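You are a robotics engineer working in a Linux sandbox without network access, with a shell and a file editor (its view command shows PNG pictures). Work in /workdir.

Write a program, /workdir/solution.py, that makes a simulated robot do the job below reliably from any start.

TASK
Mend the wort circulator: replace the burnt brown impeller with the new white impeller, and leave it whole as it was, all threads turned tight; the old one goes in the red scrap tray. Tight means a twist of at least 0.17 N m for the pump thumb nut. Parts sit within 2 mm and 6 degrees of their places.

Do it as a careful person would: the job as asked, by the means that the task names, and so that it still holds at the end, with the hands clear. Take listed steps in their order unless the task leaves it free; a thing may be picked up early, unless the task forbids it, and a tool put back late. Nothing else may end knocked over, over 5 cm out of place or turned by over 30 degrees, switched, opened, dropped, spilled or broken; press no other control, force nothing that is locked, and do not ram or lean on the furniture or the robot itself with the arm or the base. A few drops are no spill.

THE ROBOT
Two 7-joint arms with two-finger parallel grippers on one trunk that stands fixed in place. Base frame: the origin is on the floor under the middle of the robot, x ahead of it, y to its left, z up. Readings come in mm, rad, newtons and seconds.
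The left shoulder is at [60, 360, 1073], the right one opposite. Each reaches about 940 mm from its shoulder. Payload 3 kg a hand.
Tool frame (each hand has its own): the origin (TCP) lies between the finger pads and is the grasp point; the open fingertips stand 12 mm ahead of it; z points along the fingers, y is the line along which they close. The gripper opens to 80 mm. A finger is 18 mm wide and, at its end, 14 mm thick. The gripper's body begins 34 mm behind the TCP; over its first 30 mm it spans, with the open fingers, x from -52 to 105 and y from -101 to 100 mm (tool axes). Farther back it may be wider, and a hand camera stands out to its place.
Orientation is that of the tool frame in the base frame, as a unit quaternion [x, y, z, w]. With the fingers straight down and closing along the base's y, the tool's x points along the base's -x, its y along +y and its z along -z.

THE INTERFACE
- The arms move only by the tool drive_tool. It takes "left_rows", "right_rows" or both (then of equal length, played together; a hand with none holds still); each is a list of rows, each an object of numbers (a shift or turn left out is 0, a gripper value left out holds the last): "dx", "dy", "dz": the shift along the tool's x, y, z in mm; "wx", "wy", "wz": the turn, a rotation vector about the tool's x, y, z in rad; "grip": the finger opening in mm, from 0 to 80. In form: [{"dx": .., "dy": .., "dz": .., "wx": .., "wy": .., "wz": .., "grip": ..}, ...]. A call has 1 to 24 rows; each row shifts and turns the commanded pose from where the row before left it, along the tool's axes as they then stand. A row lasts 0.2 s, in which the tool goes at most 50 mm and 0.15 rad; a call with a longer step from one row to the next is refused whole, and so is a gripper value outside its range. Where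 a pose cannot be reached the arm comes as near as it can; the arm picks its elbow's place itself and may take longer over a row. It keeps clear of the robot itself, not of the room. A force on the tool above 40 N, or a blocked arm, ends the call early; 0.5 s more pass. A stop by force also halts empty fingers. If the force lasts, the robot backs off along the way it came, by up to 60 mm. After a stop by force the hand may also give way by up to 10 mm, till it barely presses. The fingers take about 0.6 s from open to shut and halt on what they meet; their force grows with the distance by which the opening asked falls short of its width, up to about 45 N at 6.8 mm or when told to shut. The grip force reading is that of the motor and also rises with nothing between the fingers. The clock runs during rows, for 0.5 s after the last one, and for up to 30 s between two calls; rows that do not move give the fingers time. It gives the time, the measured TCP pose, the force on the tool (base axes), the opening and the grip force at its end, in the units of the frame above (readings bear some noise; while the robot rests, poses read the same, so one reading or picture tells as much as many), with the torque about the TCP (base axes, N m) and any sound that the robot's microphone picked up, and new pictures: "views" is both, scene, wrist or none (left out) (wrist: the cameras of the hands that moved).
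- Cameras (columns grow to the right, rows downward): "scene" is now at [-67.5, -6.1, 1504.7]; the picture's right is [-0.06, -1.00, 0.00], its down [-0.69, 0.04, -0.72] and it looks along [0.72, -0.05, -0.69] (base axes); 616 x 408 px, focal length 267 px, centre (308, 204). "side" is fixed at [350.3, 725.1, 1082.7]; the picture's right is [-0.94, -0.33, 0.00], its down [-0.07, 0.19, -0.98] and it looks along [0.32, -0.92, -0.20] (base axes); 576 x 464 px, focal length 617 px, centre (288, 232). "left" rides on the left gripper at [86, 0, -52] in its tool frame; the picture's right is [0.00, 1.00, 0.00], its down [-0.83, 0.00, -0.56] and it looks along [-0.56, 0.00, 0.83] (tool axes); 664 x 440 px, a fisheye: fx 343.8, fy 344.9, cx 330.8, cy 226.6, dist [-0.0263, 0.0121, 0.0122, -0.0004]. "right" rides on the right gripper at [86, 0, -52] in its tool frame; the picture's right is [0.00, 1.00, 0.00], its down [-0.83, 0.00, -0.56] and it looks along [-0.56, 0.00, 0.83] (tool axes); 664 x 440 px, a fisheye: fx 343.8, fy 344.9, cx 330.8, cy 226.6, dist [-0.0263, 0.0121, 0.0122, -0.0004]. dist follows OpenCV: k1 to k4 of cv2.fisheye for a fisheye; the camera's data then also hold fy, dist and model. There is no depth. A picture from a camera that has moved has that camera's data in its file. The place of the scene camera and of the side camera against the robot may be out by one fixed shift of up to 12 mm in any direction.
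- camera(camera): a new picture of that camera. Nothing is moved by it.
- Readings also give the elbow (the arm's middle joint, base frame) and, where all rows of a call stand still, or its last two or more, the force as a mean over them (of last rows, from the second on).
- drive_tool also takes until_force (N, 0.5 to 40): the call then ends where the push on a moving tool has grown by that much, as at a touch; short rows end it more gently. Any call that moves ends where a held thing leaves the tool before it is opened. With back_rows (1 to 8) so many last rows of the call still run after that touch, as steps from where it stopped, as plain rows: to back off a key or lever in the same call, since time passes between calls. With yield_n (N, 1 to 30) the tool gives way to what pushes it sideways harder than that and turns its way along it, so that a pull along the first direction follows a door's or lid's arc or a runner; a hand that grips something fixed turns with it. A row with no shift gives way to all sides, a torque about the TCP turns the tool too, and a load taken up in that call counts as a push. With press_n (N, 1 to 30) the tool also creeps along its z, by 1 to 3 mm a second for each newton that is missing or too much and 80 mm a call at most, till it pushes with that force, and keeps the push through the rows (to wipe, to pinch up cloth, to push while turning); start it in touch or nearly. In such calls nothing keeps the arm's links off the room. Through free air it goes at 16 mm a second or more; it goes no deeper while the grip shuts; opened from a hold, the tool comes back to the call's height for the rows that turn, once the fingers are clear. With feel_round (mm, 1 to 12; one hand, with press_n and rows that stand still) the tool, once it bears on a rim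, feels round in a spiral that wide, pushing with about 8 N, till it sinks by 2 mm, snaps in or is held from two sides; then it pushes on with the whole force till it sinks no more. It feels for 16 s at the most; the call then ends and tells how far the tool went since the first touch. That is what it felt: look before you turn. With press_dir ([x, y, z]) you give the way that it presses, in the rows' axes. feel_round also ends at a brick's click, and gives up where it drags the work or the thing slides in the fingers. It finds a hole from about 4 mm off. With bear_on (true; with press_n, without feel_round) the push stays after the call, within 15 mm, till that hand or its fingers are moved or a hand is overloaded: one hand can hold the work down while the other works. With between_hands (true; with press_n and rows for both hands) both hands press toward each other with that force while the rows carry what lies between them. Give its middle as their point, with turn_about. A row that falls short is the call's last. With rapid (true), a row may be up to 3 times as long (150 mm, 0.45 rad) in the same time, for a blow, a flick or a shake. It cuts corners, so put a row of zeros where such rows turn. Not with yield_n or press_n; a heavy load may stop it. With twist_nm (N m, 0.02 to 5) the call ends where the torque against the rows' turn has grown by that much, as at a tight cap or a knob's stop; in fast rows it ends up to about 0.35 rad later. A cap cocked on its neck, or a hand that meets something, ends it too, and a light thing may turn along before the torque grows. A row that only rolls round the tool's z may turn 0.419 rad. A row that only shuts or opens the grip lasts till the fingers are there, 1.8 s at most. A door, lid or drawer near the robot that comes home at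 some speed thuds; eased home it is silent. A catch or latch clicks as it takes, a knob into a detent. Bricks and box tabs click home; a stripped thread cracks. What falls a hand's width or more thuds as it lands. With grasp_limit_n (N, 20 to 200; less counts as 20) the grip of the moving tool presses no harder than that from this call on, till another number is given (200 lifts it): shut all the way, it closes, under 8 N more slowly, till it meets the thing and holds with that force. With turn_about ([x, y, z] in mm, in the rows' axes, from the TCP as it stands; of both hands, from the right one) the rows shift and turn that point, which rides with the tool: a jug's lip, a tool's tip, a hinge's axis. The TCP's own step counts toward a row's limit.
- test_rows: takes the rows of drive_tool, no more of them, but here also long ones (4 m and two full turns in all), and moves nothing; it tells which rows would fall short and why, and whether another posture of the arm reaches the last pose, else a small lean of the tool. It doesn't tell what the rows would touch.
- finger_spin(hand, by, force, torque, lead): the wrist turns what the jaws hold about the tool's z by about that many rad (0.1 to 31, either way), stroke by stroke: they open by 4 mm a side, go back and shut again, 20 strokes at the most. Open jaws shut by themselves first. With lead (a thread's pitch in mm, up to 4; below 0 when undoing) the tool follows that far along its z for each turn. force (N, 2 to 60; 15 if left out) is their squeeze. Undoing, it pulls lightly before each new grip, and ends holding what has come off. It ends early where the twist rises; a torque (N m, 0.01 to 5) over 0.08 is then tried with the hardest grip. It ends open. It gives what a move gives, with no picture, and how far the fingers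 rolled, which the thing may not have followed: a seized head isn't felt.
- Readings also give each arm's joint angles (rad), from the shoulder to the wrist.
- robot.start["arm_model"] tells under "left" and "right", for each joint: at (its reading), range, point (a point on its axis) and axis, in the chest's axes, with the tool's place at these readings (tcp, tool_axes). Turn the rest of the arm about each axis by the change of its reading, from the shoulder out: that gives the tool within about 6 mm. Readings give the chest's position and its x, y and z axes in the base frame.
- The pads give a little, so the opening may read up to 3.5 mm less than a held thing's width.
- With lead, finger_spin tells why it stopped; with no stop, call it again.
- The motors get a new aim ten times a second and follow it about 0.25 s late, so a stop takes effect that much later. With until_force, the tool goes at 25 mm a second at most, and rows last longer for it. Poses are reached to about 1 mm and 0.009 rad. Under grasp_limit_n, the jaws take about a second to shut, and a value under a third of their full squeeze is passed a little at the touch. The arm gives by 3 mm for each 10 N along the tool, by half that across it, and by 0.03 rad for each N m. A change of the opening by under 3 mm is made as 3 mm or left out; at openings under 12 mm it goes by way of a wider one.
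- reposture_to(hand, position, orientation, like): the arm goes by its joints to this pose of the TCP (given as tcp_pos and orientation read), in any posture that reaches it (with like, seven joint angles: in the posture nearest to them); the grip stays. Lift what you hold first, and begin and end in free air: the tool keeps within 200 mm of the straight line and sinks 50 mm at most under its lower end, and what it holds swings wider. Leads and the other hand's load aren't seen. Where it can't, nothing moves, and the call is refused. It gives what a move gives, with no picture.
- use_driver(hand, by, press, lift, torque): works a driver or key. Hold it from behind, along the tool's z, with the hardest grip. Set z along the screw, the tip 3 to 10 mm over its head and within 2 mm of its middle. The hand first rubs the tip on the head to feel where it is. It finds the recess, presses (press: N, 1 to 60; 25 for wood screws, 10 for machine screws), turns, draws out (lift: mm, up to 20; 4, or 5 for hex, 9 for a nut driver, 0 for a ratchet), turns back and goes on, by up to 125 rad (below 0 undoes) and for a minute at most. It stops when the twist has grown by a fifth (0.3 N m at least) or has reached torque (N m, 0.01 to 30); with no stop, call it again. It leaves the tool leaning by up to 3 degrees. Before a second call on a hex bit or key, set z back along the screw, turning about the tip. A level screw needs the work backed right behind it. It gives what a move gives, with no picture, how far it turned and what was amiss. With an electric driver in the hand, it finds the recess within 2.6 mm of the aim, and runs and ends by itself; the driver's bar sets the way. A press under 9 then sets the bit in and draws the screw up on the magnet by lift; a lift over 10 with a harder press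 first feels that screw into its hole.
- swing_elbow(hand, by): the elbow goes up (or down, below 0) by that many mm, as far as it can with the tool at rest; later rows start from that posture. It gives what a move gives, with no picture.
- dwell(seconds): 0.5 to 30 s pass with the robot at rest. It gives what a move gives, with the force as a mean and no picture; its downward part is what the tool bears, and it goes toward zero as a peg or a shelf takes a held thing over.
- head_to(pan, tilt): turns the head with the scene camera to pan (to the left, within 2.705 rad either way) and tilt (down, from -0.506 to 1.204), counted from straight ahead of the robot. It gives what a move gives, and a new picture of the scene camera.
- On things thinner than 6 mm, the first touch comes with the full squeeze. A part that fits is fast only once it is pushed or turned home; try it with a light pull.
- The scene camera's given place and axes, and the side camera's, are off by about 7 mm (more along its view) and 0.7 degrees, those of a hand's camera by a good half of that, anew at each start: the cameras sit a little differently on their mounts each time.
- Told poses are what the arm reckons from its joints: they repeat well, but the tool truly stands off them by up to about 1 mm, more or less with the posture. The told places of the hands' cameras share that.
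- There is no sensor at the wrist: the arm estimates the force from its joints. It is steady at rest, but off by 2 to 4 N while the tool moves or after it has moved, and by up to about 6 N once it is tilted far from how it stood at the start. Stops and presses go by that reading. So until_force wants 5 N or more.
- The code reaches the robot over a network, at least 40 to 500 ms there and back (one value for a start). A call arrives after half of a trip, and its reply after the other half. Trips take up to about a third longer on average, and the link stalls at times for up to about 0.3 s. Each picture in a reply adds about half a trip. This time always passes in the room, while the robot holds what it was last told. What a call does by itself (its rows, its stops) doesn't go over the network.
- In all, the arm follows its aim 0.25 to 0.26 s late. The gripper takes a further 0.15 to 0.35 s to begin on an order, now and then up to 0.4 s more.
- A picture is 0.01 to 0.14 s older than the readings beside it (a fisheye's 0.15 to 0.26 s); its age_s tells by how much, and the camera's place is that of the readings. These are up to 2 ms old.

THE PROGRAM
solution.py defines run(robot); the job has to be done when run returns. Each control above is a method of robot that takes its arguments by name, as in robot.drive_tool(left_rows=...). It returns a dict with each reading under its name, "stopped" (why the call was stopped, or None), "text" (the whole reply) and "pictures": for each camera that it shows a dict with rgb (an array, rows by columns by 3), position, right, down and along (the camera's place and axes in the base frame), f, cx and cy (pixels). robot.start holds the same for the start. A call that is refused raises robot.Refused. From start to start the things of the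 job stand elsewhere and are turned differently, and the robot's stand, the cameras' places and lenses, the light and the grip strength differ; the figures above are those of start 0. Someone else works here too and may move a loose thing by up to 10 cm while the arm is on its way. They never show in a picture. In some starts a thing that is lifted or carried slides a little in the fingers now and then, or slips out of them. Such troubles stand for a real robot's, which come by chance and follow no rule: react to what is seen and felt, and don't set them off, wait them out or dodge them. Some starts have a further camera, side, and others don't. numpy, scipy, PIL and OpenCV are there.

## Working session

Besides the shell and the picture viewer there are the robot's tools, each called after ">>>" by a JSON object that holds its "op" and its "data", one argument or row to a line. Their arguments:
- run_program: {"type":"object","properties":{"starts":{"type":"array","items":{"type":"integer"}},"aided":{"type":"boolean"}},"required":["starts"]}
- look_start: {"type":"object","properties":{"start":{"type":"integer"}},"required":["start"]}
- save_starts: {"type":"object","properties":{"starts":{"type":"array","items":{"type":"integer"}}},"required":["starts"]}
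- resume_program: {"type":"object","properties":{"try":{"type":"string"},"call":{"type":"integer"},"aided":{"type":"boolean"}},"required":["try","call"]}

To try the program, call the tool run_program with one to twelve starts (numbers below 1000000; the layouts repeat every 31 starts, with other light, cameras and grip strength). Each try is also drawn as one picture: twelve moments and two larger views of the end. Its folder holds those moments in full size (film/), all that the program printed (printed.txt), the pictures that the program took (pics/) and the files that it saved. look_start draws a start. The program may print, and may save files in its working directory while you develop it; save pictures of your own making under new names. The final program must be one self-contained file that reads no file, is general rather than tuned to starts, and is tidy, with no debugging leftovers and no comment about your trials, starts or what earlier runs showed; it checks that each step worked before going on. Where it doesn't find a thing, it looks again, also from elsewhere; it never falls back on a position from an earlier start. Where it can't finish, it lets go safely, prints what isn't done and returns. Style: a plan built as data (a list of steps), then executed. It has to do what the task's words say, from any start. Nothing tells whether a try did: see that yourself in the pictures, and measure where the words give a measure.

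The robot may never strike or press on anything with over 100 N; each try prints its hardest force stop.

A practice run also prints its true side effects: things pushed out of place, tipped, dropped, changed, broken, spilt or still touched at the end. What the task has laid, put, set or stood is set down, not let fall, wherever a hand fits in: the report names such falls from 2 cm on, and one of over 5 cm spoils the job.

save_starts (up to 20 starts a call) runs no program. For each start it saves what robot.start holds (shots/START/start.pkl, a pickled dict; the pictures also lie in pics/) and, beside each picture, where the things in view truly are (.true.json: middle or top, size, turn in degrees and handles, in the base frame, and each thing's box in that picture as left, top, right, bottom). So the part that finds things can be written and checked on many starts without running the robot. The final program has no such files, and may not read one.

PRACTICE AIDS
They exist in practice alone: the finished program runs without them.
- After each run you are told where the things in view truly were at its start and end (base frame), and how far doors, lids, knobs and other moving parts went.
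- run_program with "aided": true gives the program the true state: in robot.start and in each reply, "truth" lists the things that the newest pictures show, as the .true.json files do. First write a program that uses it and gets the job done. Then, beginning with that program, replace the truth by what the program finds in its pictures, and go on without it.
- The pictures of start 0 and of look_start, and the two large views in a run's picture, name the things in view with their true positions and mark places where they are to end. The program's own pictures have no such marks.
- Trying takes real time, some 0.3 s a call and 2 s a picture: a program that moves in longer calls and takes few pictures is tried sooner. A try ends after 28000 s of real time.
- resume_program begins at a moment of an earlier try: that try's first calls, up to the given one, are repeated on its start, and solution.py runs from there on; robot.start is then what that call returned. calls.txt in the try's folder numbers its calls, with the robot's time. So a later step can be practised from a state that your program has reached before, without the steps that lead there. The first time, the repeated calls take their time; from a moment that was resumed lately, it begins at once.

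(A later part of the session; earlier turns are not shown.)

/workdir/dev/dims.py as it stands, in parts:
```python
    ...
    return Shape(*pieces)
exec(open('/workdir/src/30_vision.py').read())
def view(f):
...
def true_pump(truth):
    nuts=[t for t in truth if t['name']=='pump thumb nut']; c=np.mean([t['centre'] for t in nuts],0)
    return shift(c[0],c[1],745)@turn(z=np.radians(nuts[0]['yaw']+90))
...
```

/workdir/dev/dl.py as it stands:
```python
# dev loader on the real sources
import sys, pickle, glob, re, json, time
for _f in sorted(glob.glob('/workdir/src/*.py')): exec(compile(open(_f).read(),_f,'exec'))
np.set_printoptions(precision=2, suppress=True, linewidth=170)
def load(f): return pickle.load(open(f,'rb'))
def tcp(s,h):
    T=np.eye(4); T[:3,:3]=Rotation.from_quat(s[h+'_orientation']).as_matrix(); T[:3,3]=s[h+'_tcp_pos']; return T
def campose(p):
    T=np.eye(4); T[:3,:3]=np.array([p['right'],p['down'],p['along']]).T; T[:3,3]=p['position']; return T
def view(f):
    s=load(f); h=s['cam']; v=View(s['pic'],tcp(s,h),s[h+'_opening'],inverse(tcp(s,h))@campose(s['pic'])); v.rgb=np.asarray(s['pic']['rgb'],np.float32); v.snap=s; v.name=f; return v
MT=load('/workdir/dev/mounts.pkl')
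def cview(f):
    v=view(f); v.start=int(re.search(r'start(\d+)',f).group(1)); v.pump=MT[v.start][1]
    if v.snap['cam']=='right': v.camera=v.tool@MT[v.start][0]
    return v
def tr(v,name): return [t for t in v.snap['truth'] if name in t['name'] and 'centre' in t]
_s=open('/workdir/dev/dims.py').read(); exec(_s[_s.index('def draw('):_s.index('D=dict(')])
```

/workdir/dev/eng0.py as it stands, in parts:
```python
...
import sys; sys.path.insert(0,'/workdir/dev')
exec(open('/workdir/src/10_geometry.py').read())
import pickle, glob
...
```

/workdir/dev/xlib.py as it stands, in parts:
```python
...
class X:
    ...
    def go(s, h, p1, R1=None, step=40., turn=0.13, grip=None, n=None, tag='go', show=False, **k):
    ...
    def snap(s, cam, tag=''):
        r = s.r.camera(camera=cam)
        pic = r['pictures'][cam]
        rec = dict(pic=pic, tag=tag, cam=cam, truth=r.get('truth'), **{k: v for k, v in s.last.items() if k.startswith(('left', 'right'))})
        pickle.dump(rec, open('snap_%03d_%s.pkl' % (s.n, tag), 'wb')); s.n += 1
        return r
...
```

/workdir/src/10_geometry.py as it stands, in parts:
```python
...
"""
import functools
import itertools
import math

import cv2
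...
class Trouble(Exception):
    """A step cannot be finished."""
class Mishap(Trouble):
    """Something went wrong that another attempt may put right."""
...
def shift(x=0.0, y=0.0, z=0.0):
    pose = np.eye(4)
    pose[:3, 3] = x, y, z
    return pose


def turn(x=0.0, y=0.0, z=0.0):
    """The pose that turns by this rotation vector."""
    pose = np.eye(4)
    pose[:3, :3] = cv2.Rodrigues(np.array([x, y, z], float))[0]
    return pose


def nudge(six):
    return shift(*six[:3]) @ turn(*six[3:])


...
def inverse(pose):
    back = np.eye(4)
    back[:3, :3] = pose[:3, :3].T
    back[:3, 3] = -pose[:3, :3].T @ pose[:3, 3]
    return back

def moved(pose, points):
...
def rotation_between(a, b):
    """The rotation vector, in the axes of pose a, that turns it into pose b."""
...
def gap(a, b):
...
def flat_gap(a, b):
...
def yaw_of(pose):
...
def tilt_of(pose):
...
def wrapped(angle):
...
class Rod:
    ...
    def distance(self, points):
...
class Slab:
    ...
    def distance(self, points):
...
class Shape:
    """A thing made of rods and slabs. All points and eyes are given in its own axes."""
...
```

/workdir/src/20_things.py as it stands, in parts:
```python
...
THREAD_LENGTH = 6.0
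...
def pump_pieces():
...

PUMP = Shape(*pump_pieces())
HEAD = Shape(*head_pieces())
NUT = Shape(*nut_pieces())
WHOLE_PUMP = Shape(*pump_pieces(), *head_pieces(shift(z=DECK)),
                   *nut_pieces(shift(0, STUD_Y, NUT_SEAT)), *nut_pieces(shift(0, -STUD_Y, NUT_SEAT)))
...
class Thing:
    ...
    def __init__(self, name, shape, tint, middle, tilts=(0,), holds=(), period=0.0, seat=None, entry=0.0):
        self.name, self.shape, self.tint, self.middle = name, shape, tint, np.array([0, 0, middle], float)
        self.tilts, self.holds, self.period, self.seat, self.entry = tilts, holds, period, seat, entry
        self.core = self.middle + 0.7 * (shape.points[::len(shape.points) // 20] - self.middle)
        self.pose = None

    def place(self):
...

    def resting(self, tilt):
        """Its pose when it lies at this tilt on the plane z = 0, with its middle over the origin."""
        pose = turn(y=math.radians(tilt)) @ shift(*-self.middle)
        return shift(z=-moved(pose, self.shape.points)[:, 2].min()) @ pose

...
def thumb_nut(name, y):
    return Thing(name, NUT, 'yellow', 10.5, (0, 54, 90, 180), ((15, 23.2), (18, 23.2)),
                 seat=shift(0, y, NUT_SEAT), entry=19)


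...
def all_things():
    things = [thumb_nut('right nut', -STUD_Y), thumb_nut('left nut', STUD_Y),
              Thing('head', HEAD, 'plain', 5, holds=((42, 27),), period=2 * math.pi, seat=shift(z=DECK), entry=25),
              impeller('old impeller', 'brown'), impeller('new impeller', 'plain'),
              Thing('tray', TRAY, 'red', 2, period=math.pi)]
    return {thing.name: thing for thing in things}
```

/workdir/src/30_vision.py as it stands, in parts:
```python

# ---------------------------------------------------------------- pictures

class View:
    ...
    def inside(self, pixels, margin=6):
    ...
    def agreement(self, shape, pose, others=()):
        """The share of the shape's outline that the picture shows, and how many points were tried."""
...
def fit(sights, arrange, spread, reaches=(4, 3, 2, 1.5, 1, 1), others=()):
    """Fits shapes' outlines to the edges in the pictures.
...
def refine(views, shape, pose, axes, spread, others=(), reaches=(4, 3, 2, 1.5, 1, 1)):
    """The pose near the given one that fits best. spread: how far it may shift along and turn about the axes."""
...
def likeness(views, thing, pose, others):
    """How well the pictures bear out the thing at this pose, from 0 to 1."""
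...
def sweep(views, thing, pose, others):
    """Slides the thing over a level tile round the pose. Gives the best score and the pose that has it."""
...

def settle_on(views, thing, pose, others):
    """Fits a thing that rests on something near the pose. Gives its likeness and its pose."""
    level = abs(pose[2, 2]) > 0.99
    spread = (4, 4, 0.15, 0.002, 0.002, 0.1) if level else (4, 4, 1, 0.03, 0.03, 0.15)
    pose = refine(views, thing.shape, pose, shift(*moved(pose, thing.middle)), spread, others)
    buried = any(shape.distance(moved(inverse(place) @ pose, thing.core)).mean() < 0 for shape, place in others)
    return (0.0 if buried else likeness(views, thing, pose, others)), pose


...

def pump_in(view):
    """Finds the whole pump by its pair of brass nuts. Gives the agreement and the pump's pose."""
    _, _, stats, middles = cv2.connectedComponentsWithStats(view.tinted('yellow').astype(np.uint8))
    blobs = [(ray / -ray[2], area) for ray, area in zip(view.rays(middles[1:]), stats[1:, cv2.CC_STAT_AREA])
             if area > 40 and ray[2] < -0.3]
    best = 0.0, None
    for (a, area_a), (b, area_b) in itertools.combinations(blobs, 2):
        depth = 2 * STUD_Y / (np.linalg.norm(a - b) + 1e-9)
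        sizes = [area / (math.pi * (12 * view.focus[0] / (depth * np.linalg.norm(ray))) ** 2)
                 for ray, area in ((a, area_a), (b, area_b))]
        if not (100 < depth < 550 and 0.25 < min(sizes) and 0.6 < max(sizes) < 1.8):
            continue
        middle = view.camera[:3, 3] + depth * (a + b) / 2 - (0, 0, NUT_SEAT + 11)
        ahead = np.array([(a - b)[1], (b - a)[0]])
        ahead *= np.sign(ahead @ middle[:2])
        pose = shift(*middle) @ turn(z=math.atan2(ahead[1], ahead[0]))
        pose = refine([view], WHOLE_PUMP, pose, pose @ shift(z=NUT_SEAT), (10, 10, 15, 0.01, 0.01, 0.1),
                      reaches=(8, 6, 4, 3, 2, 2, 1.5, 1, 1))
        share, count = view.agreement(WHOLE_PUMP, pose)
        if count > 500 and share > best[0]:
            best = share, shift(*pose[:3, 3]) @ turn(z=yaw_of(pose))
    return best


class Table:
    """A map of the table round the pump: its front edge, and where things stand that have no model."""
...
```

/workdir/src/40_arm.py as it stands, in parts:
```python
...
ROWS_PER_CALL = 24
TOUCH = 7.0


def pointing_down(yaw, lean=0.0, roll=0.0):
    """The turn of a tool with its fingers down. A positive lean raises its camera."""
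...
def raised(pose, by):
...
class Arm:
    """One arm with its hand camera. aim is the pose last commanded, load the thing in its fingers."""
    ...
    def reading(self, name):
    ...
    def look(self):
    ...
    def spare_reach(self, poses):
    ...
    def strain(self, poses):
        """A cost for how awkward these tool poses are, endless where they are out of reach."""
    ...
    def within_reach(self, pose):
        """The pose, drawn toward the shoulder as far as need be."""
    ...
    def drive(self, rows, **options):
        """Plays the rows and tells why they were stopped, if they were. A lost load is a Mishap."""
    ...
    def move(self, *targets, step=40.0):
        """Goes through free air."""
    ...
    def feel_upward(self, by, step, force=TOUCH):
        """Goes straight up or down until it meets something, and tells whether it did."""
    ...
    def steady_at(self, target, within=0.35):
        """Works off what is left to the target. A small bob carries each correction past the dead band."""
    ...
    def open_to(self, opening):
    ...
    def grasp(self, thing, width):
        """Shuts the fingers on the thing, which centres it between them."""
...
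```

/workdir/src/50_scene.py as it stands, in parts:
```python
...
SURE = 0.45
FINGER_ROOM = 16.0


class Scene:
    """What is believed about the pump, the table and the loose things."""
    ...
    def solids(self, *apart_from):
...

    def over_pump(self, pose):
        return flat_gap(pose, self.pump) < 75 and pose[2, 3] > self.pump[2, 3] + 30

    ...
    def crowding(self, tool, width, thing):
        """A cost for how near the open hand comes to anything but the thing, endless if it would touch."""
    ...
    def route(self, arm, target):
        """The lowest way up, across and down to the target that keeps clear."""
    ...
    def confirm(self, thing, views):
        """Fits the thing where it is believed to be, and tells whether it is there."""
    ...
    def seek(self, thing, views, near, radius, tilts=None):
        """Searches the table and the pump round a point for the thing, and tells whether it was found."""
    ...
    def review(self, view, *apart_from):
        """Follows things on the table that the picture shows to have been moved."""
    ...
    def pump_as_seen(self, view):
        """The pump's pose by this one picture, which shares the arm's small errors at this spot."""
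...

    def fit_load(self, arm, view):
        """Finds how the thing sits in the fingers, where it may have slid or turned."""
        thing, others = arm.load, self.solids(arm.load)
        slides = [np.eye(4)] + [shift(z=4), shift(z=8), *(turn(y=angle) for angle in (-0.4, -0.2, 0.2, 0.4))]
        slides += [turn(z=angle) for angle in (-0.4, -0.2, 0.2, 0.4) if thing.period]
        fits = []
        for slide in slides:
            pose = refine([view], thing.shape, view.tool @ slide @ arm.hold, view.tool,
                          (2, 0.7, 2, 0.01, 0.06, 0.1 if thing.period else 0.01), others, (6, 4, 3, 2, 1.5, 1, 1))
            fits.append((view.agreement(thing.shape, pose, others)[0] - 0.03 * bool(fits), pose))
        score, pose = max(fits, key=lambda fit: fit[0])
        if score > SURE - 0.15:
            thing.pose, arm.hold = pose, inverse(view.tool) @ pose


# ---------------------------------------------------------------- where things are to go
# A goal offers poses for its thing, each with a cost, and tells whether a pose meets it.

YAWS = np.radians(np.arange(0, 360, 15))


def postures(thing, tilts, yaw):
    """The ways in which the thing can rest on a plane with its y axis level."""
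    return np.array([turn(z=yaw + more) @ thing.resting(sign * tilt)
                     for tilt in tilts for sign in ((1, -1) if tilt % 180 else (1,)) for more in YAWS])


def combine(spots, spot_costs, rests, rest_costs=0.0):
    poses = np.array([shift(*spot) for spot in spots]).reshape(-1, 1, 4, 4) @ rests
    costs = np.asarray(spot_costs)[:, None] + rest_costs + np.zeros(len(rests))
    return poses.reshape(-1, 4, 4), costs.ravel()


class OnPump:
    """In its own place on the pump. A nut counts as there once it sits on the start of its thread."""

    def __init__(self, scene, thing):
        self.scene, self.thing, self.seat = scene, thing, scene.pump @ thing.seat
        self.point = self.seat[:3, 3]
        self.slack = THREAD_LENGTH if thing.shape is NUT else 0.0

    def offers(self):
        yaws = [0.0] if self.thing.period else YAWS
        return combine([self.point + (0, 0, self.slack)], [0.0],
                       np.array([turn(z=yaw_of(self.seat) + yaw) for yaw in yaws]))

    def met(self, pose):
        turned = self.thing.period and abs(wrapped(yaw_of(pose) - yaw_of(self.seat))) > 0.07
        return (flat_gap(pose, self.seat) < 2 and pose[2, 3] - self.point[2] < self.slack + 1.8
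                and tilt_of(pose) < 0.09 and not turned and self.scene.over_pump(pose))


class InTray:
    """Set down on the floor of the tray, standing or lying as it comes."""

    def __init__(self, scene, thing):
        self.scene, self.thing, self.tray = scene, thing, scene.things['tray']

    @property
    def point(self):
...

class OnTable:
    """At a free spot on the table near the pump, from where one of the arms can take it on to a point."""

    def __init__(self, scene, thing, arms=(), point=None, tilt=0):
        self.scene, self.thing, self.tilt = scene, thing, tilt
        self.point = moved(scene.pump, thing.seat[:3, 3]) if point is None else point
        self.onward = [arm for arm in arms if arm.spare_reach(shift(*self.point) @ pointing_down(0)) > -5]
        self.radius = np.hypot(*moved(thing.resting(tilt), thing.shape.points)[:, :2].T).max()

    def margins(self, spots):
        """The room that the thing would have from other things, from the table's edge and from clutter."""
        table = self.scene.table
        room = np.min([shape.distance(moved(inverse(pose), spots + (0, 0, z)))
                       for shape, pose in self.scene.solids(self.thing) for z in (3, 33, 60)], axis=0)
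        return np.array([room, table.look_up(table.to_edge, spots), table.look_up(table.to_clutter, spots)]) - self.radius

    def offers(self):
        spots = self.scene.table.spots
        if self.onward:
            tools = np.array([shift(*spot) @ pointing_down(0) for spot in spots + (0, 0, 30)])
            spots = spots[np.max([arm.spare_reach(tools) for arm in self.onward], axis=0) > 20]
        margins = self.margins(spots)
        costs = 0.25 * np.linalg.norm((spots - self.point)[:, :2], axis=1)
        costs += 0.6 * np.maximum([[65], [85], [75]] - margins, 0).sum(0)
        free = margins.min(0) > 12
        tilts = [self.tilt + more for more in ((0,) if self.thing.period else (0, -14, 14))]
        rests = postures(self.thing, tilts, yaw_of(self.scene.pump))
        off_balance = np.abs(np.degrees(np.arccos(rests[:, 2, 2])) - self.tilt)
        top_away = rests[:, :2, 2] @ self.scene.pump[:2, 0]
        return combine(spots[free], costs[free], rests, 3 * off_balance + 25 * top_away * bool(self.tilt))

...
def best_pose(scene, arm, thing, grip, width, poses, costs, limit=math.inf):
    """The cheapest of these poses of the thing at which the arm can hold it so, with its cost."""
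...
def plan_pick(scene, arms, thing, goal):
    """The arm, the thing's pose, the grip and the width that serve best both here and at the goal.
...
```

```bash
cd /workdir; python3 - <<'E'
def sub(f,a,b,n=1):
    s=open(f).read(); assert s.count(a)>=1,(f,a); open(f,'w').write(s.replace(a,b) if n==0 else s.replace(a,b,n))
f='src/20_things.py'
sub(f,"        self.pose = None\n","        self.pose, self.dropped = None, False\n")
sub(f,"    def resting(self, tilt):","""    def nearest_tilt(self):
        return min(self.tilts, key=lambda tilt: abs(tilt - math.degrees(tilt_of(self.pose))))

    def resting(self, tilt):""")
sub(f,"((15, 23.2), (18, 23.2))","((15, 23.2), (18, 23.2), (10, 23.2), (3, 23.2))")
sub(f,"PUMP = Shape(*pump_pieces())","HAND_CORNERS = np.array([(9, 0, 12), (-9, 0, 12), (85, 0, -38), (106, 0, -52), (-32, 0, -34), (-52, 0, -44)])\nPUMP = Shape(*pump_pieces())")
f='src/30_vision.py'
s=open(f).read()
old=s[s.index("def settle_on("):s.index("def pump_in(")]
new='''def settle_on(views, thing, pose, others, loose=False):
    """Fits the thing near the pose, resting as it does unless loose. Gives its likeness and its pose."""
    if loose:
        spread = 4, 4, 4, 0.08, 0.08, 0.1
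    else:
        spread = (4, 4, 0.15, 0.002, 0.002, 0.1) if abs(pose[2, 2]) > 0.999 else (4, 4, 1, 0.03, 0.03, 0.15)
    pose = refine(views, thing.shape, pose, shift(*moved(pose, thing.middle)), spread, others)
    buried = any((shape.distance(moved(inverse(place) @ pose, thing.core)) < -1).mean() > 0.5
                 for shape, place in others)
    return (0.0 if buried else likeness(views, thing, pose, others)), pose


def search(views, thing, poses, others, loose=False):
    """Looks for the thing in the tiles round these poses. Gives the best likeness and its pose."""
    swept = sorted((sweep(views, thing, pose, others) for pose in poses), key=lambda found: -found[0])
    fitted = [settle_on(views, thing, pose, others, loose) for score, pose in swept[:12] if score > 0.08]
    return max(fitted, key=lambda found: found[0], default=(0.0, None))


def bundle(views, shape, mount, pump, doubt):
    """The camera's place on the hand and the pump's pose that explain all these pictures together.

    doubt says by how many mm the pump's pose may be off.
    """
    def corrected(values):
        return mount @ nudge(values[:6]), pump @ shift(*values[6:9]) @ turn(z=values[9])

    def arrange(values):
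        new_mount, new_pump = corrected(values)
        return [(view.tool @ new_mount, new_pump) for view in views]

    spread = 5, 5, 7, 0.01, 0.01, 0.01, doubt, doubt, doubt, doubt / 300
    return corrected(fit([(view, shape) for view in views], arrange, spread, (14, 10, 7, 5, 3, 2, 1.5, 1, 1)))


'''
open(f,'w').write(s.replace(old,new))
f='src/50_scene.py'
sub(f,"FINGER_ROOM = 16.0\n","")
sub('src/40_arm.py',"TOUCH = 7.0\n","TOUCH = 7.0\nFINGER_ROOM = 16.0\n")
sub(f,"    def over_pump(self, pose):",'''    def set_pump(self, pose):
        """Places the pump as it is first found: whole, with the old impeller inside."""
        self.pump = pose
        for name in ('right nut', 'left nut', 'head', 'old impeller'):
            self.things[name].pose = pose @ self.things[name].seat

    def over_pump(self, pose):''')
s=open(f).read()
old=s[s.index("# A goal offers poses"):s.index("    def offers(self):\n        tilt = self.thing.nearest_tilt()")]
new='''
YAWS = np.radians(np.arange(0, 360, 15))


def postures(thing, tilts, yaw):
    """The ways in which the thing can rest on a plane with its y axis level."""
    return np.array([turn(z=yaw + more) @ thing.resting(sign * tilt)
                     for tilt in tilts for sign in ((1, -1) if tilt % 180 else (1,)) for more in YAWS])


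def combine(spots, spot_costs, rests, rest_costs=0.0):
    poses = np.array([shift(*spot) for spot in spots]).reshape(-1, 1, 4, 4) @ rests
    costs = np.asarray(spot_costs)[:, None] + rest_costs + np.zeros(len(rests))
    return poses.reshape(-1, 4, 4), costs.ravel()


class Goal:
    """Where a thing is to go. It offers poses for it, each with a cost, and tells whether a pose meets it.

    point: about where it is. lead: from how high the thing is let down to it. slack: how far above
    its pose the thing may come to rest. landmarks: the loose things by which it is found.
    """

    lead, slack, landmarks, tight_fit = 65.0, 3.0, (), False

    def __init__(self, scene, thing, arms):
        self.scene, self.thing, self.arms = scene, thing, arms


class OnPump(Goal):
    """In its own place on the pump. A nut counts as there once it sits on the start of its thread."""

    tight_fit = True

    def __init__(self, scene, thing, arms):
        super().__init__(scene, thing, arms)
        self.seat = scene.pump @ thing.seat
        self.point, self.lead = self.seat[:3, 3], thing.entry + 8
        self.slack = THREAD_LENGTH if thing.shape is NUT else 0.0

    def offers(self):
        yaws = [0.0] if self.thing.period else YAWS
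        return combine([self.point], [0.0], np.array([turn(z=yaw_of(self.seat) + yaw) for yaw in yaws]))

    def met(self, pose):
        turned = self.thing.period and abs(wrapped(yaw_of(pose) - yaw_of(self.seat))) > 0.07
        return (flat_gap(pose, self.seat) < 2 and -3 < pose[2, 3] - self.point[2] < self.slack + 1.8
                and tilt_of(pose) < 0.09 and not turned)


class InTray(Goal):
    """Set down on the floor of the tray, standing or lying as it comes."""

    def __init__(self, scene, thing, arms):
        super().__init__(scene, thing, arms)
        self.tray = scene.things['tray']
        self.point, self.landmarks = self.tray.place(), [self.tray]

'''
s=s.replace(old,new)
old=s[s.index("class OnTable:"):s.index("    def margins(self, spots):")]
new='''class OnTable(Goal):
    """At a free spot on the table, from where an arm can take it on to a point, or else to its seat."""

    def __init__(self, scene, thing, arms, point=None, tilt=0):
        super().__init__(scene, thing, arms)
        self.point, self.tilt = moved(scene.pump, thing.seat[:3, 3]) if point is None else point, tilt
        self.radius = np.hypot(*moved(thing.resting(tilt), thing.shape.points)[:, :2].T).max()

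'''
s=s.replace(old,new)
s=s.replace('''        if self.onward:
            tools = np.array([shift(*spot) @ pointing_down(0) for spot in spots + (0, 0, 30)])
            spots = spots[np.max([arm.spare_reach(tools) for arm in self.onward], axis=0) > 20]
''','''        onward = [arm for arm in self.arms if arm.spare_reach(shift(*self.point) @ pointing_down(0)) > -5]
        if onward:
            tools = np.array([shift(*spot) @ pointing_down(0) for spot in spots + (0, 0, 30)])
            spots = spots[onward[0].spare_reach(tools) > 20]
''')
open(f,'w').write(s)
E
cat > src/60_job.py <<'E'


# ---------------------------------------------------------------- the work

# Where the hand goes to look: x, y, z in the pump's axes, then yaw, lean and roll in degrees.
OVERVIEWS = [(-130, -220, 300), (-130, 40, 300)]
OTHER_OVERVIEWS = [(-90, 230, 250), (-90, 0, 230), (-90, -300, 230)]
CLOSE_LOOKS = [(-50, 0, 215), (-20, 0, 170, 0, -20), (-20, 0, 175, -25), (-20, 10, 175, -55, 0, 12),
               (-20, -10, 175, 55, 0, -12), (-25, -10, 175, 110)]

ATTEMPTS = 8
HOVER = 50.0
STROKE = 0.9
STROKE_OPENING = 32.0
STROKES_PER_MM = 2 * math.pi / STROKE
TIGHT = 0.25


def strokes(way, count):
    """Rows that turn a thumb nut: shut, turn, open, turn back. A way of 1 tightens, -1 undoes."""
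    forth, back = ([{'wz': sign * way * STROKE / 3}] * 3 for sign in (1, -1))
    return [{'grip': 0.0}, *forth, {'grip': STROKE_OPENING}, *back] * count


class Job:
    """The steps of the work. One arm works at a time, while the other rests clear of the table."""

    def __init__(self, robot):
        readings = dict(robot.start)
        self.arms = [Arm(robot, readings, side) for side in ('right', 'left')]
        self.arm = self.arms[0]
        self.scene = Scene()
        self.first_views = [arm.view(readings['pictures'][arm.side]) for arm in self.arms]

    # Getting about and looking

    def travel(self, target):
        self.arm.move(*self.scene.route(self.arm, target))

    def park(self):
        self.travel(self.arm.rest)

    def arm_choices(self):
        return [(arm, 60 * (arm is not self.arm) + 30 * (not arm.calibrated)) for arm in self.arms]

    def work_with(self, arm):
        if arm is not self.arm:
            self.park()
            self.arm = arm
        if not arm.calibrated:
            self.calibrate([], pump_known=True)

    def look_from(self, x, y, z, yaw=0, lean=0, roll=0):
        """Takes a picture from a pose given in the pump's axes, or from as near to it as the arm reaches."""
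        angles = np.radians([-self.arm.outward * yaw, lean, -self.arm.outward * roll])
        self.travel(self.arm.within_reach(self.scene.pump @ shift(x, y, z) @ pointing_down(*angles)))
        return self.arm.look()

    def look_at(self, thing, back, side, height):
        x, y, _ = moved(inverse(self.scene.pump), thing.place())
        return self.look_from(min(x - back, -20), y + side, height)

    def calibrate(self, views, pump_known):
        """Learns where the camera sits on the hand, and with it where the pump is, from pictures all round."""
        arm, scene = self.arm, self.scene
        shape = WHOLE_PUMP if scene.over_pump(scene.things['head'].pose) else PUMP
        for pose in CLOSE_LOOKS:
            views.append(self.look_from(*pose))
            if not pump_known and pose is CLOSE_LOOKS[0]:
                share, pump = pump_in(views[-1])
                scene.set_pump(pump if share > SURE else scene.pump)
            arm.mount, pump = bundle(views, shape, arm.mount, scene.pump, 0.02 if pump_known else 8)
            if not pump_known:
                scene.set_pump(pump)
        for view in views:
            view.camera = view.tool @ arm.mount
        if np.median([view.agreement(shape, scene.pump)[0] for view in views]) < SURE:
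            raise Mishap(f'the pictures of the {arm.side} hand do not agree on where the pump is')
        arm.calibrated = True

    def find(self, thing):
        """Looks for the thing where it was, then round about, then all over the table."""
        scene = self.scene
        if thing.pose is not None:
            near, view = thing.place(), self.arm.look()
            if scene.confirm(thing, [view]):
                return scene.review(view, thing, self.arm.load)
            views = [self.look_at(thing, 50, 0, 185)]
            if scene.confirm(thing, views):
                return
            views.append(self.look_at(thing, 90, 50, 220))
            if scene.seek(thing, views, near, 120, tilts=(0,)) or scene.seek(thing, views, near, 150):
                return
        for places in (OVERVIEWS, OTHER_OVERVIEWS):
            if scene.seek(thing, [self.look_from(*place) for place in places], scene.pump[:3, 3], 480):
                return
        raise Mishap(f'the {thing.name} is nowhere to be seen')

    # Handling things

    def stages(self, thing, goal):
        """The goal, then places on the table at which to right the thing or leave it for the other arm."""
        tilts = [tilt for tilt in thing.tilts if tilt <= thing.nearest_tilt()]
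        return [goal] + [OnTable(self.scene, thing, self.arms, goal.point, tilt) for tilt in tilts]

    def take(self, thing, goal):
        for _ in range(4):
            plans = (plan_pick(self.scene, self.arm_choices(), thing, stage) for stage in self.stages(thing, goal))
            arm, stance, grip, width = next(filter(None, plans), (None,) * 4)
            if arm is None:
                self.find(thing)
                raise Mishap(f'no hand can get at the {thing.name}')
            self.work_with(arm)
            thing.pose = stance
            arm.open_to(width + FINGER_ROOM)
            self.travel(raised(stance @ grip, HOVER))
            self.find(thing)
            if gap(stance, thing.pose) < 6 and np.linalg.norm(rotation_between(stance, thing.pose)) < 0.2:
                self.reach_down(thing.pose @ grip, thing)
                return arm.grasp(thing, width)
        raise Mishap(f'the {thing.name} does not stay where it is')

    def reach_down(self, tool, thing):
        self.travel(raised(tool, HOVER))
        self.arm.steady_at(raised(tool, HOVER), within=0.8)
        if self.arm.feel_upward(-HOVER, 5):
            self.arm.move(raised(tool, HOVER))
            raise Mishap(f'the fingers met something on their way to the {thing.name}')
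        self.arm.steady_at(tool, within=0.8)

    def carry(self, thing, stages):
        """Brings the held thing over the first of these goals that the hand can serve. Gives it and the pose."""
        arm, scene = self.arm, self.scene
        if arm.feel_upward(thing.entry + 8 if scene.over_pump(thing.pose) else 8, 4, force=30):
            arm.open_to(arm.width + FINGER_ROOM)
            raise Mishap(f'the {thing.name} does not come away')
        for _ in range(4):
            options = ((stage, best_pose(scene, arm, thing, inverse(arm.hold), arm.width, *stage.offers())[1])
                       for stage in stages)
            goal, pose = next((option for option in options if option[1] is not None), (None, None))
            if goal is None:
                raise Mishap(f'there is no place within reach for the {thing.name}')
            self.travel(raised(pose @ inverse(arm.hold), goal.lead))
            for landmark in goal.landmarks:
                self.find(landmark)
            self.travel(raised(pose @ inverse(arm.hold), goal.lead))
            view = arm.look()
            scene.fit_load(arm, view)
            scene.review(view, thing)
            tool = pose @ inverse(arm.hold)
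            if goal.met(pose) and arm.strain(tool) + scene.crowding(tool, arm.width, thing) < math.inf:
                return goal, scene.pump_as_seen(view) @ inverse(scene.pump) @ pose if goal.tight_fit else pose
        raise Mishap(f'the place for the {thing.name} does not stay clear')

    def set_down(self, thing, goal, pose):
        arm = self.arm
        above = raised(pose @ inverse(arm.hold), goal.lead)
        arm.move(above)
        arm.steady_at(above, within=0.35 if goal.tight_fit else 2)

        def short():
            return thing.pose[2, 3] - pose[2, 3] > goal.slack + 1.5

        arm.feel_upward(-goal.lead - 7, 2.5)
        if short() and goal.tight_fit:
            arm.drive([{}, {}], press_n=10, feel_round=4, press_dir=[float(part) for part in -arm.aim[2, :3]])
        if short():
            raise Mishap(f'the {thing.name} does not go down into its place')
        arm.open_to(arm.width + FINGER_ROOM)
        thing.pose = raised(pose, np.clip(thing.pose[2, 3] - pose[2, 3], 0, goal.slack) if goal.tight_fit else 0)
        arm.move(raised(arm.aim, HOVER))

    def go_to_nut(self, nut, way):
        """Puts the open fingers round the nut, where they pass the head, and gives the strokes' first pose."""
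        over_stud = self.scene.pump @ nut.seat @ shift(z=16)
        ends = [(arm, extra, np.array([over_stud @ pointing_down(yaw + sign * way * STROKE / 2) for sign in (1, -1)]))
                for arm, extra in self.arm_choices() for yaw in (math.pi / 2, -math.pi / 2)]
        arm, _, (start, _) = min(ends, key=lambda option: option[1] + option[0].strain(option[2]).max())
        self.work_with(arm)
        arm.open_to(STROKE_OPENING)
        self.travel(raised(start, HOVER))
        start = self.scene.pump_as_seen(arm.look()) @ inverse(self.scene.pump) @ start
        self.reach_down(start, nut)
        arm.steady_at(start)
        return arm.aim

    def turn_nut(self, start, way, count, **options):
        """Makes strokes, and tells whether they were stopped. The hand ends open at their first pose."""
        stopped = self.arm.drive(strokes(way, count), **options)
        if stopped:
            self.arm.open_to(STROKE_OPENING)
            self.arm.move(start)
            self.arm.steady_at(start, within=0.8)
        return bool(stopped)

    # The steps of the plan

    def find_pump(self):
        def views():
            yield from self.first_views
            for arm, yaw, lean in itertools.product(self.arms, (0, -0.7, 0.7), (0, -0.4)):
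                arm.move(shift(*arm.rest[:3, 3]) @ pointing_down(yaw, lean))
                yield arm.look()

        pump = next((pose for share, pose in map(pump_in, views()) if share > SURE), None)
        if pump is None:
            raise Trouble('the pump is nowhere to be seen')
        self.scene.set_pump(pump)
        self.arms[1].move(self.arms[1].rest)

    def survey(self):
        scene = self.scene
        self.arm.open_to(80)
        overviews = [self.look_from(*place) for place in OVERVIEWS]
        views = []
        self.calibrate(views, pump_known=False)
        for view in overviews:
            view.camera = view.tool @ self.arm.mount
        views = overviews + views
        for thing in (scene.things['tray'], scene.things['new impeller']):
            scene.table = Table(scene.pump, views, scene.solids())
            if not scene.seek(thing, views[:3], scene.pump[:3, 3], 480, tilts=(0,)):
                self.find(thing)
        scene.table = Table(scene.pump, views, scene.solids())

    def unscrew(self, name):
        """Turns the nut until a light pull lifts it, and keeps hold of it."""
        nut = self.scene.things[name]
        if nut.dropped:
            return
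        start = self.go_to_nut(nut, -1)
        count = round(THREAD_LENGTH * STROKES_PER_MM)
        for _ in range(16):
            self.turn_nut(start, -1, count)
            nut.pose = raised(shift(*start[:3, 3]), THREAD_LENGTH - 16) @ turn(z=yaw_of(start) + math.pi)
            self.arm.grasp(nut, nut.holds[0][1])
            if not self.arm.feel_upward(6, 1, force=8):
                return
            self.arm.open_to(STROKE_OPENING)
            self.arm.move(start)
            count = 3
        raise Trouble(f'the {name} does not come off its thread')

    def bring(self, name, kind):
        """Moves the thing until it is seen to be at its goal."""
        thing = self.scene.things[name]
        goal = kind(self.scene, thing, self.arms)
        for _ in range(ATTEMPTS):
            if not self.arm.load:
                if thing.dropped or goal.met(thing.pose):
                    self.find(thing)
                if goal.met(thing.pose):
                    return
                self.take(thing, goal)
            self.set_down(thing, *self.carry(thing, self.stages(thing, goal)))
        raise Trouble(f'the {name} does not stay in its place')

    def tighten(self, name):
        """Turns the nut until its twist stops the hand thrice running, then on until the fingers slip."""
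        nut = self.scene.things[name]
        start = self.go_to_nut(nut, 1)
        stops = 0
        for _ in range(50):
            stops = stops + 1 if self.turn_nut(start, 1, 1 if stops else 3, twist_nm=TIGHT) else 0
            if stops == 3:
                self.turn_nut(start, 1, 6)
                break
        self.arm.move(raised(start, HOVER))
        view = self.look_at(nut, 30, 0, 165)
        height = self.scene.height_on_seat(nut, view)
        if stops < 3 or height > 1:
            self.bring(name, OnPump)
            raise Mishap(f'the {name} is not yet tight on the head')

    def check_pump(self):
        view = self.look_from(-30, 0, 175)
        for name in ('head', 'right nut', 'left nut'):
            if self.scene.height_on_seat(self.scene.things[name], view) > 1.5:
                raise Trouble(f'the {name} does not sit in its place')

    # Running them

    def do(self, step):
        for attempts_left in reversed(range(ATTEMPTS)):
            try:
                if self.arm.load is None and self.arm.reading('opening') < STROKE_OPENING - 4:
                    self.arm.open_to(STROKE_OPENING)
                return step.action(self, *step.arguments)
            except Mishap as mishap:
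                print(f'{step.title}: {mishap}')
                if not attempts_left:
                    raise

    def give_up(self):
        """Sets down what is held and takes the hand away, as far as that can be done."""
        arm, thing = self.arm, self.arm.load
        if thing:
            with contextlib.suppress(Trouble, arm.robot.Refused):
                self.set_down(thing, *self.carry(thing, self.stages(thing, OnTable(self.scene, thing, self.arms))))
        with contextlib.suppress(Trouble, arm.robot.Refused):
            if arm.load:
                arm.feel_upward(-self.scene.height(thing.shape, thing.pose) - 5, 3)
            arm.open_to(max(arm.reading('opening') + FINGER_ROOM, 80) if False else min(80, arm.reading('opening') + FINGER_ROOM))
            if self.scene.pump is not None:
                self.park()


def step(title, action, *arguments):
    return types.SimpleNamespace(title=title, action=action, arguments=arguments)


PLAN = [
    step('find the pump', Job.find_pump),
    step('look over the table', Job.survey),
    step('unscrew the right nut', Job.unscrew, 'right nut'),
    step('set the right nut aside', Job.bring, 'right nut', OnTable),
    step('unscrew the left nut', Job.unscrew, 'left nut'),
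    step('set the left nut aside', Job.bring, 'left nut', OnTable),
    step('set the head aside', Job.bring, 'head', OnTable),
    step('put the old impeller in the tray', Job.bring, 'old impeller', InTray),
    step('fit the new impeller', Job.bring, 'new impeller', OnPump),
    step('put the head back', Job.bring, 'head', OnPump),
    step('put the right nut on its stud', Job.bring, 'right nut', OnPump),
    step('put the left nut on its stud', Job.bring, 'left nut', OnPump),
    step('tighten the right nut', Job.tighten, 'right nut'),
    step('tighten the left nut', Job.tighten, 'left nut'),
    step('see that the pump is whole', Job.check_pump),
    step('see that the old impeller is in the tray', Job.bring, 'old impeller', InTray),
    step('take the hands away', Job.park),
]


def run(robot):
    job = Job(robot)
    for number, current in enumerate(PLAN):
        try:
            job.do(current)
        except (Trouble, robot.Refused) as trouble:
            job.give_up()
            print(f'Stopped: {trouble}. Not done:', '; '.join(left.title for left in PLAN[number:]))
            return
    print('Done: the new impeller is in, the pump is whole and tight, and the old impeller is in the tray.')
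E
python3 - <<'E'
def sub(f,a,b):
    s=open(f).read(); assert s.count(a)>=1,(f,a); open(f,'w').write(s.replace(a,b,1))
sub('/workdir/src/60_job.py',"max(arm.reading('opening') + FINGER_ROOM, 80) if False else ","")
sub('/workdir/src/10_geometry.py',"import functools\nimport itertools\nimport math\n","import contextlib\nimport functools\nimport itertools\nimport math\nimport types\n")
sub('/workdir/src/50_scene.py',"    def fit_load(self, arm, view):",'''    def height_on_seat(self, thing, view):
        """How far above its seat the thing is seen to sit, or endless if it is not seen there."""
        seat, others = self.pump_as_seen(view) @ thing.seat, self.solids(thing)
        fits = [refine([view], thing.shape, raised(seat, z), seat, (0.15, 0.15, 2, 0.002, 0.002, 0.005), others,
                       reaches=(3, 2, 1.5, 1, 1)) for z in (0, 2, 4, 6)]
        score, pose = max(((likeness([view], thing, pose, others), pose) for pose in fits), key=lambda fit: fit[0])
        if score < SURE:
            return math.inf
        thing.pose = pose
        return pose[2, 3] - seat[2, 3]

    def fit_load(self, arm, view):''')
E
cat > dev/t5.py <<'E'
exec(open('/workdir/dev/dl.py').read())
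for st in [1,3,5,7,8,9,13,15,19,26,27,29]:
    fs=sorted(glob.glob('runs/013_start%d/snap_*.pkl'%st))
    vs=[view(f) for f in fs if re.search(r'_c[0-4].pkl',f)]
    t0=time.time()
    mount=inverse(vs[0].tool)@vs[0].camera; m0=mount
    a,P=pump_in(vs[0])
    for k in range(1,6):
        mount,P=bundle(vs[:k],WHOLE_PUMP,mount,P,8)
    for v in vs: v.camera=v.tool@mount
    T=true_pump(vs[0].snap['truth'])
    print(st,'%.2f'%a,np.array([v.agreement(WHOLE_PUMP,P)[0] for v in vs]),(P-T)[:3,3],'%.2f'%np.degrees(yaw_of(P)-yaw_of(T)),(mount-m0)[:3,3],(mount-MT[st][0])[:3,3],'%.1fs'%(time.time()-t0))
E
python3 dev/t5.py
```

```text
1 0.78 [0.77 0.74 0.72 0.74 0.75] [0.41 0.98 0.82] -0.04 [ 0.34  1.51 -0.58] [ 0.05 -0.09 -0.14] 2.4s
3 0.77 [0.75 0.72 0.73 0.74 0.74] [-0.17  0.71 -0.74] 0.08 [ 4.47 -1.22 -3.4 ] [ 0.12 -0.02  0.01] 2.3s
5 0.72 [0.71 0.69 0.68 0.71 0.72] [-0.54  0.05 -0.92] 0.13 [-3.77  0.61  1.9 ] [ 0.   -0.06  0.15] 2.3s
7 0.76 [0.76 0.72 0.72 0.68 0.7 ] [ 0.04  0.21 -0.07] 0.15 [-7.35 -2.7   6.33] [ 0.03 -0.02  0.13] 2.4s
8 0.74 [0.73 0.67 0.68 0.68 0.69] [0.02 0.73 1.15] 0.11 [-4.16  4.51  3.29] [-0.06 -0.09 -0.19] 2.5s
9 0.76 [0.76 0.76 0.73 0.71 0.74] [-0.05 -0.07 -0.38] -0.03 [-1.25  0.54 -9.01] [-0.   -0.08 -0.17] 2.4s
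13 0.75 [0.74 0.71 0.7  0.71 0.73] [-0.19 -0.2  -0.11] -0.03 [ 1.83 -0.05 -7.71] [-0.02  0.03  0.14] 2.3s
15 0.76 [0.76 0.74 0.73 0.74 0.76] [-0.15 -0.13 -0.47] 0.26 [ 3.33 -3.65 -2.37] [ 0.04 -0.08  0.11] 2.3s
19 0.74 [0.72 0.72 0.68 0.72 0.73] [ 0.15 -0.45  0.18] 0.04 [0.02 2.84 0.54] [ 0.07 -0.1   0.16] 2.3s
26 0.75 [0.74 0.7  0.69 0.71 0.73] [-0.04 -0.38  0.37] 0.07 [-2.23 -2.05  1.35] [-0.04 -0.02 -0.09] 2.1s
27 0.77 [0.76 0.74 0.72 0.71 0.75] [ 0.2   0.49 -0.16] -0.08 [ 1.85  4.62 -2.37] [ 0.03 -0.04 -0.05] 2.2s
29 0.76 [0.76 0.72 0.73 0.71 0.76] [-0.04 -0.42 -0.04] 0.04 [ 3.3  -1.69 -7.37] [ 0.03 -0.01  0.13] 2.1s
```

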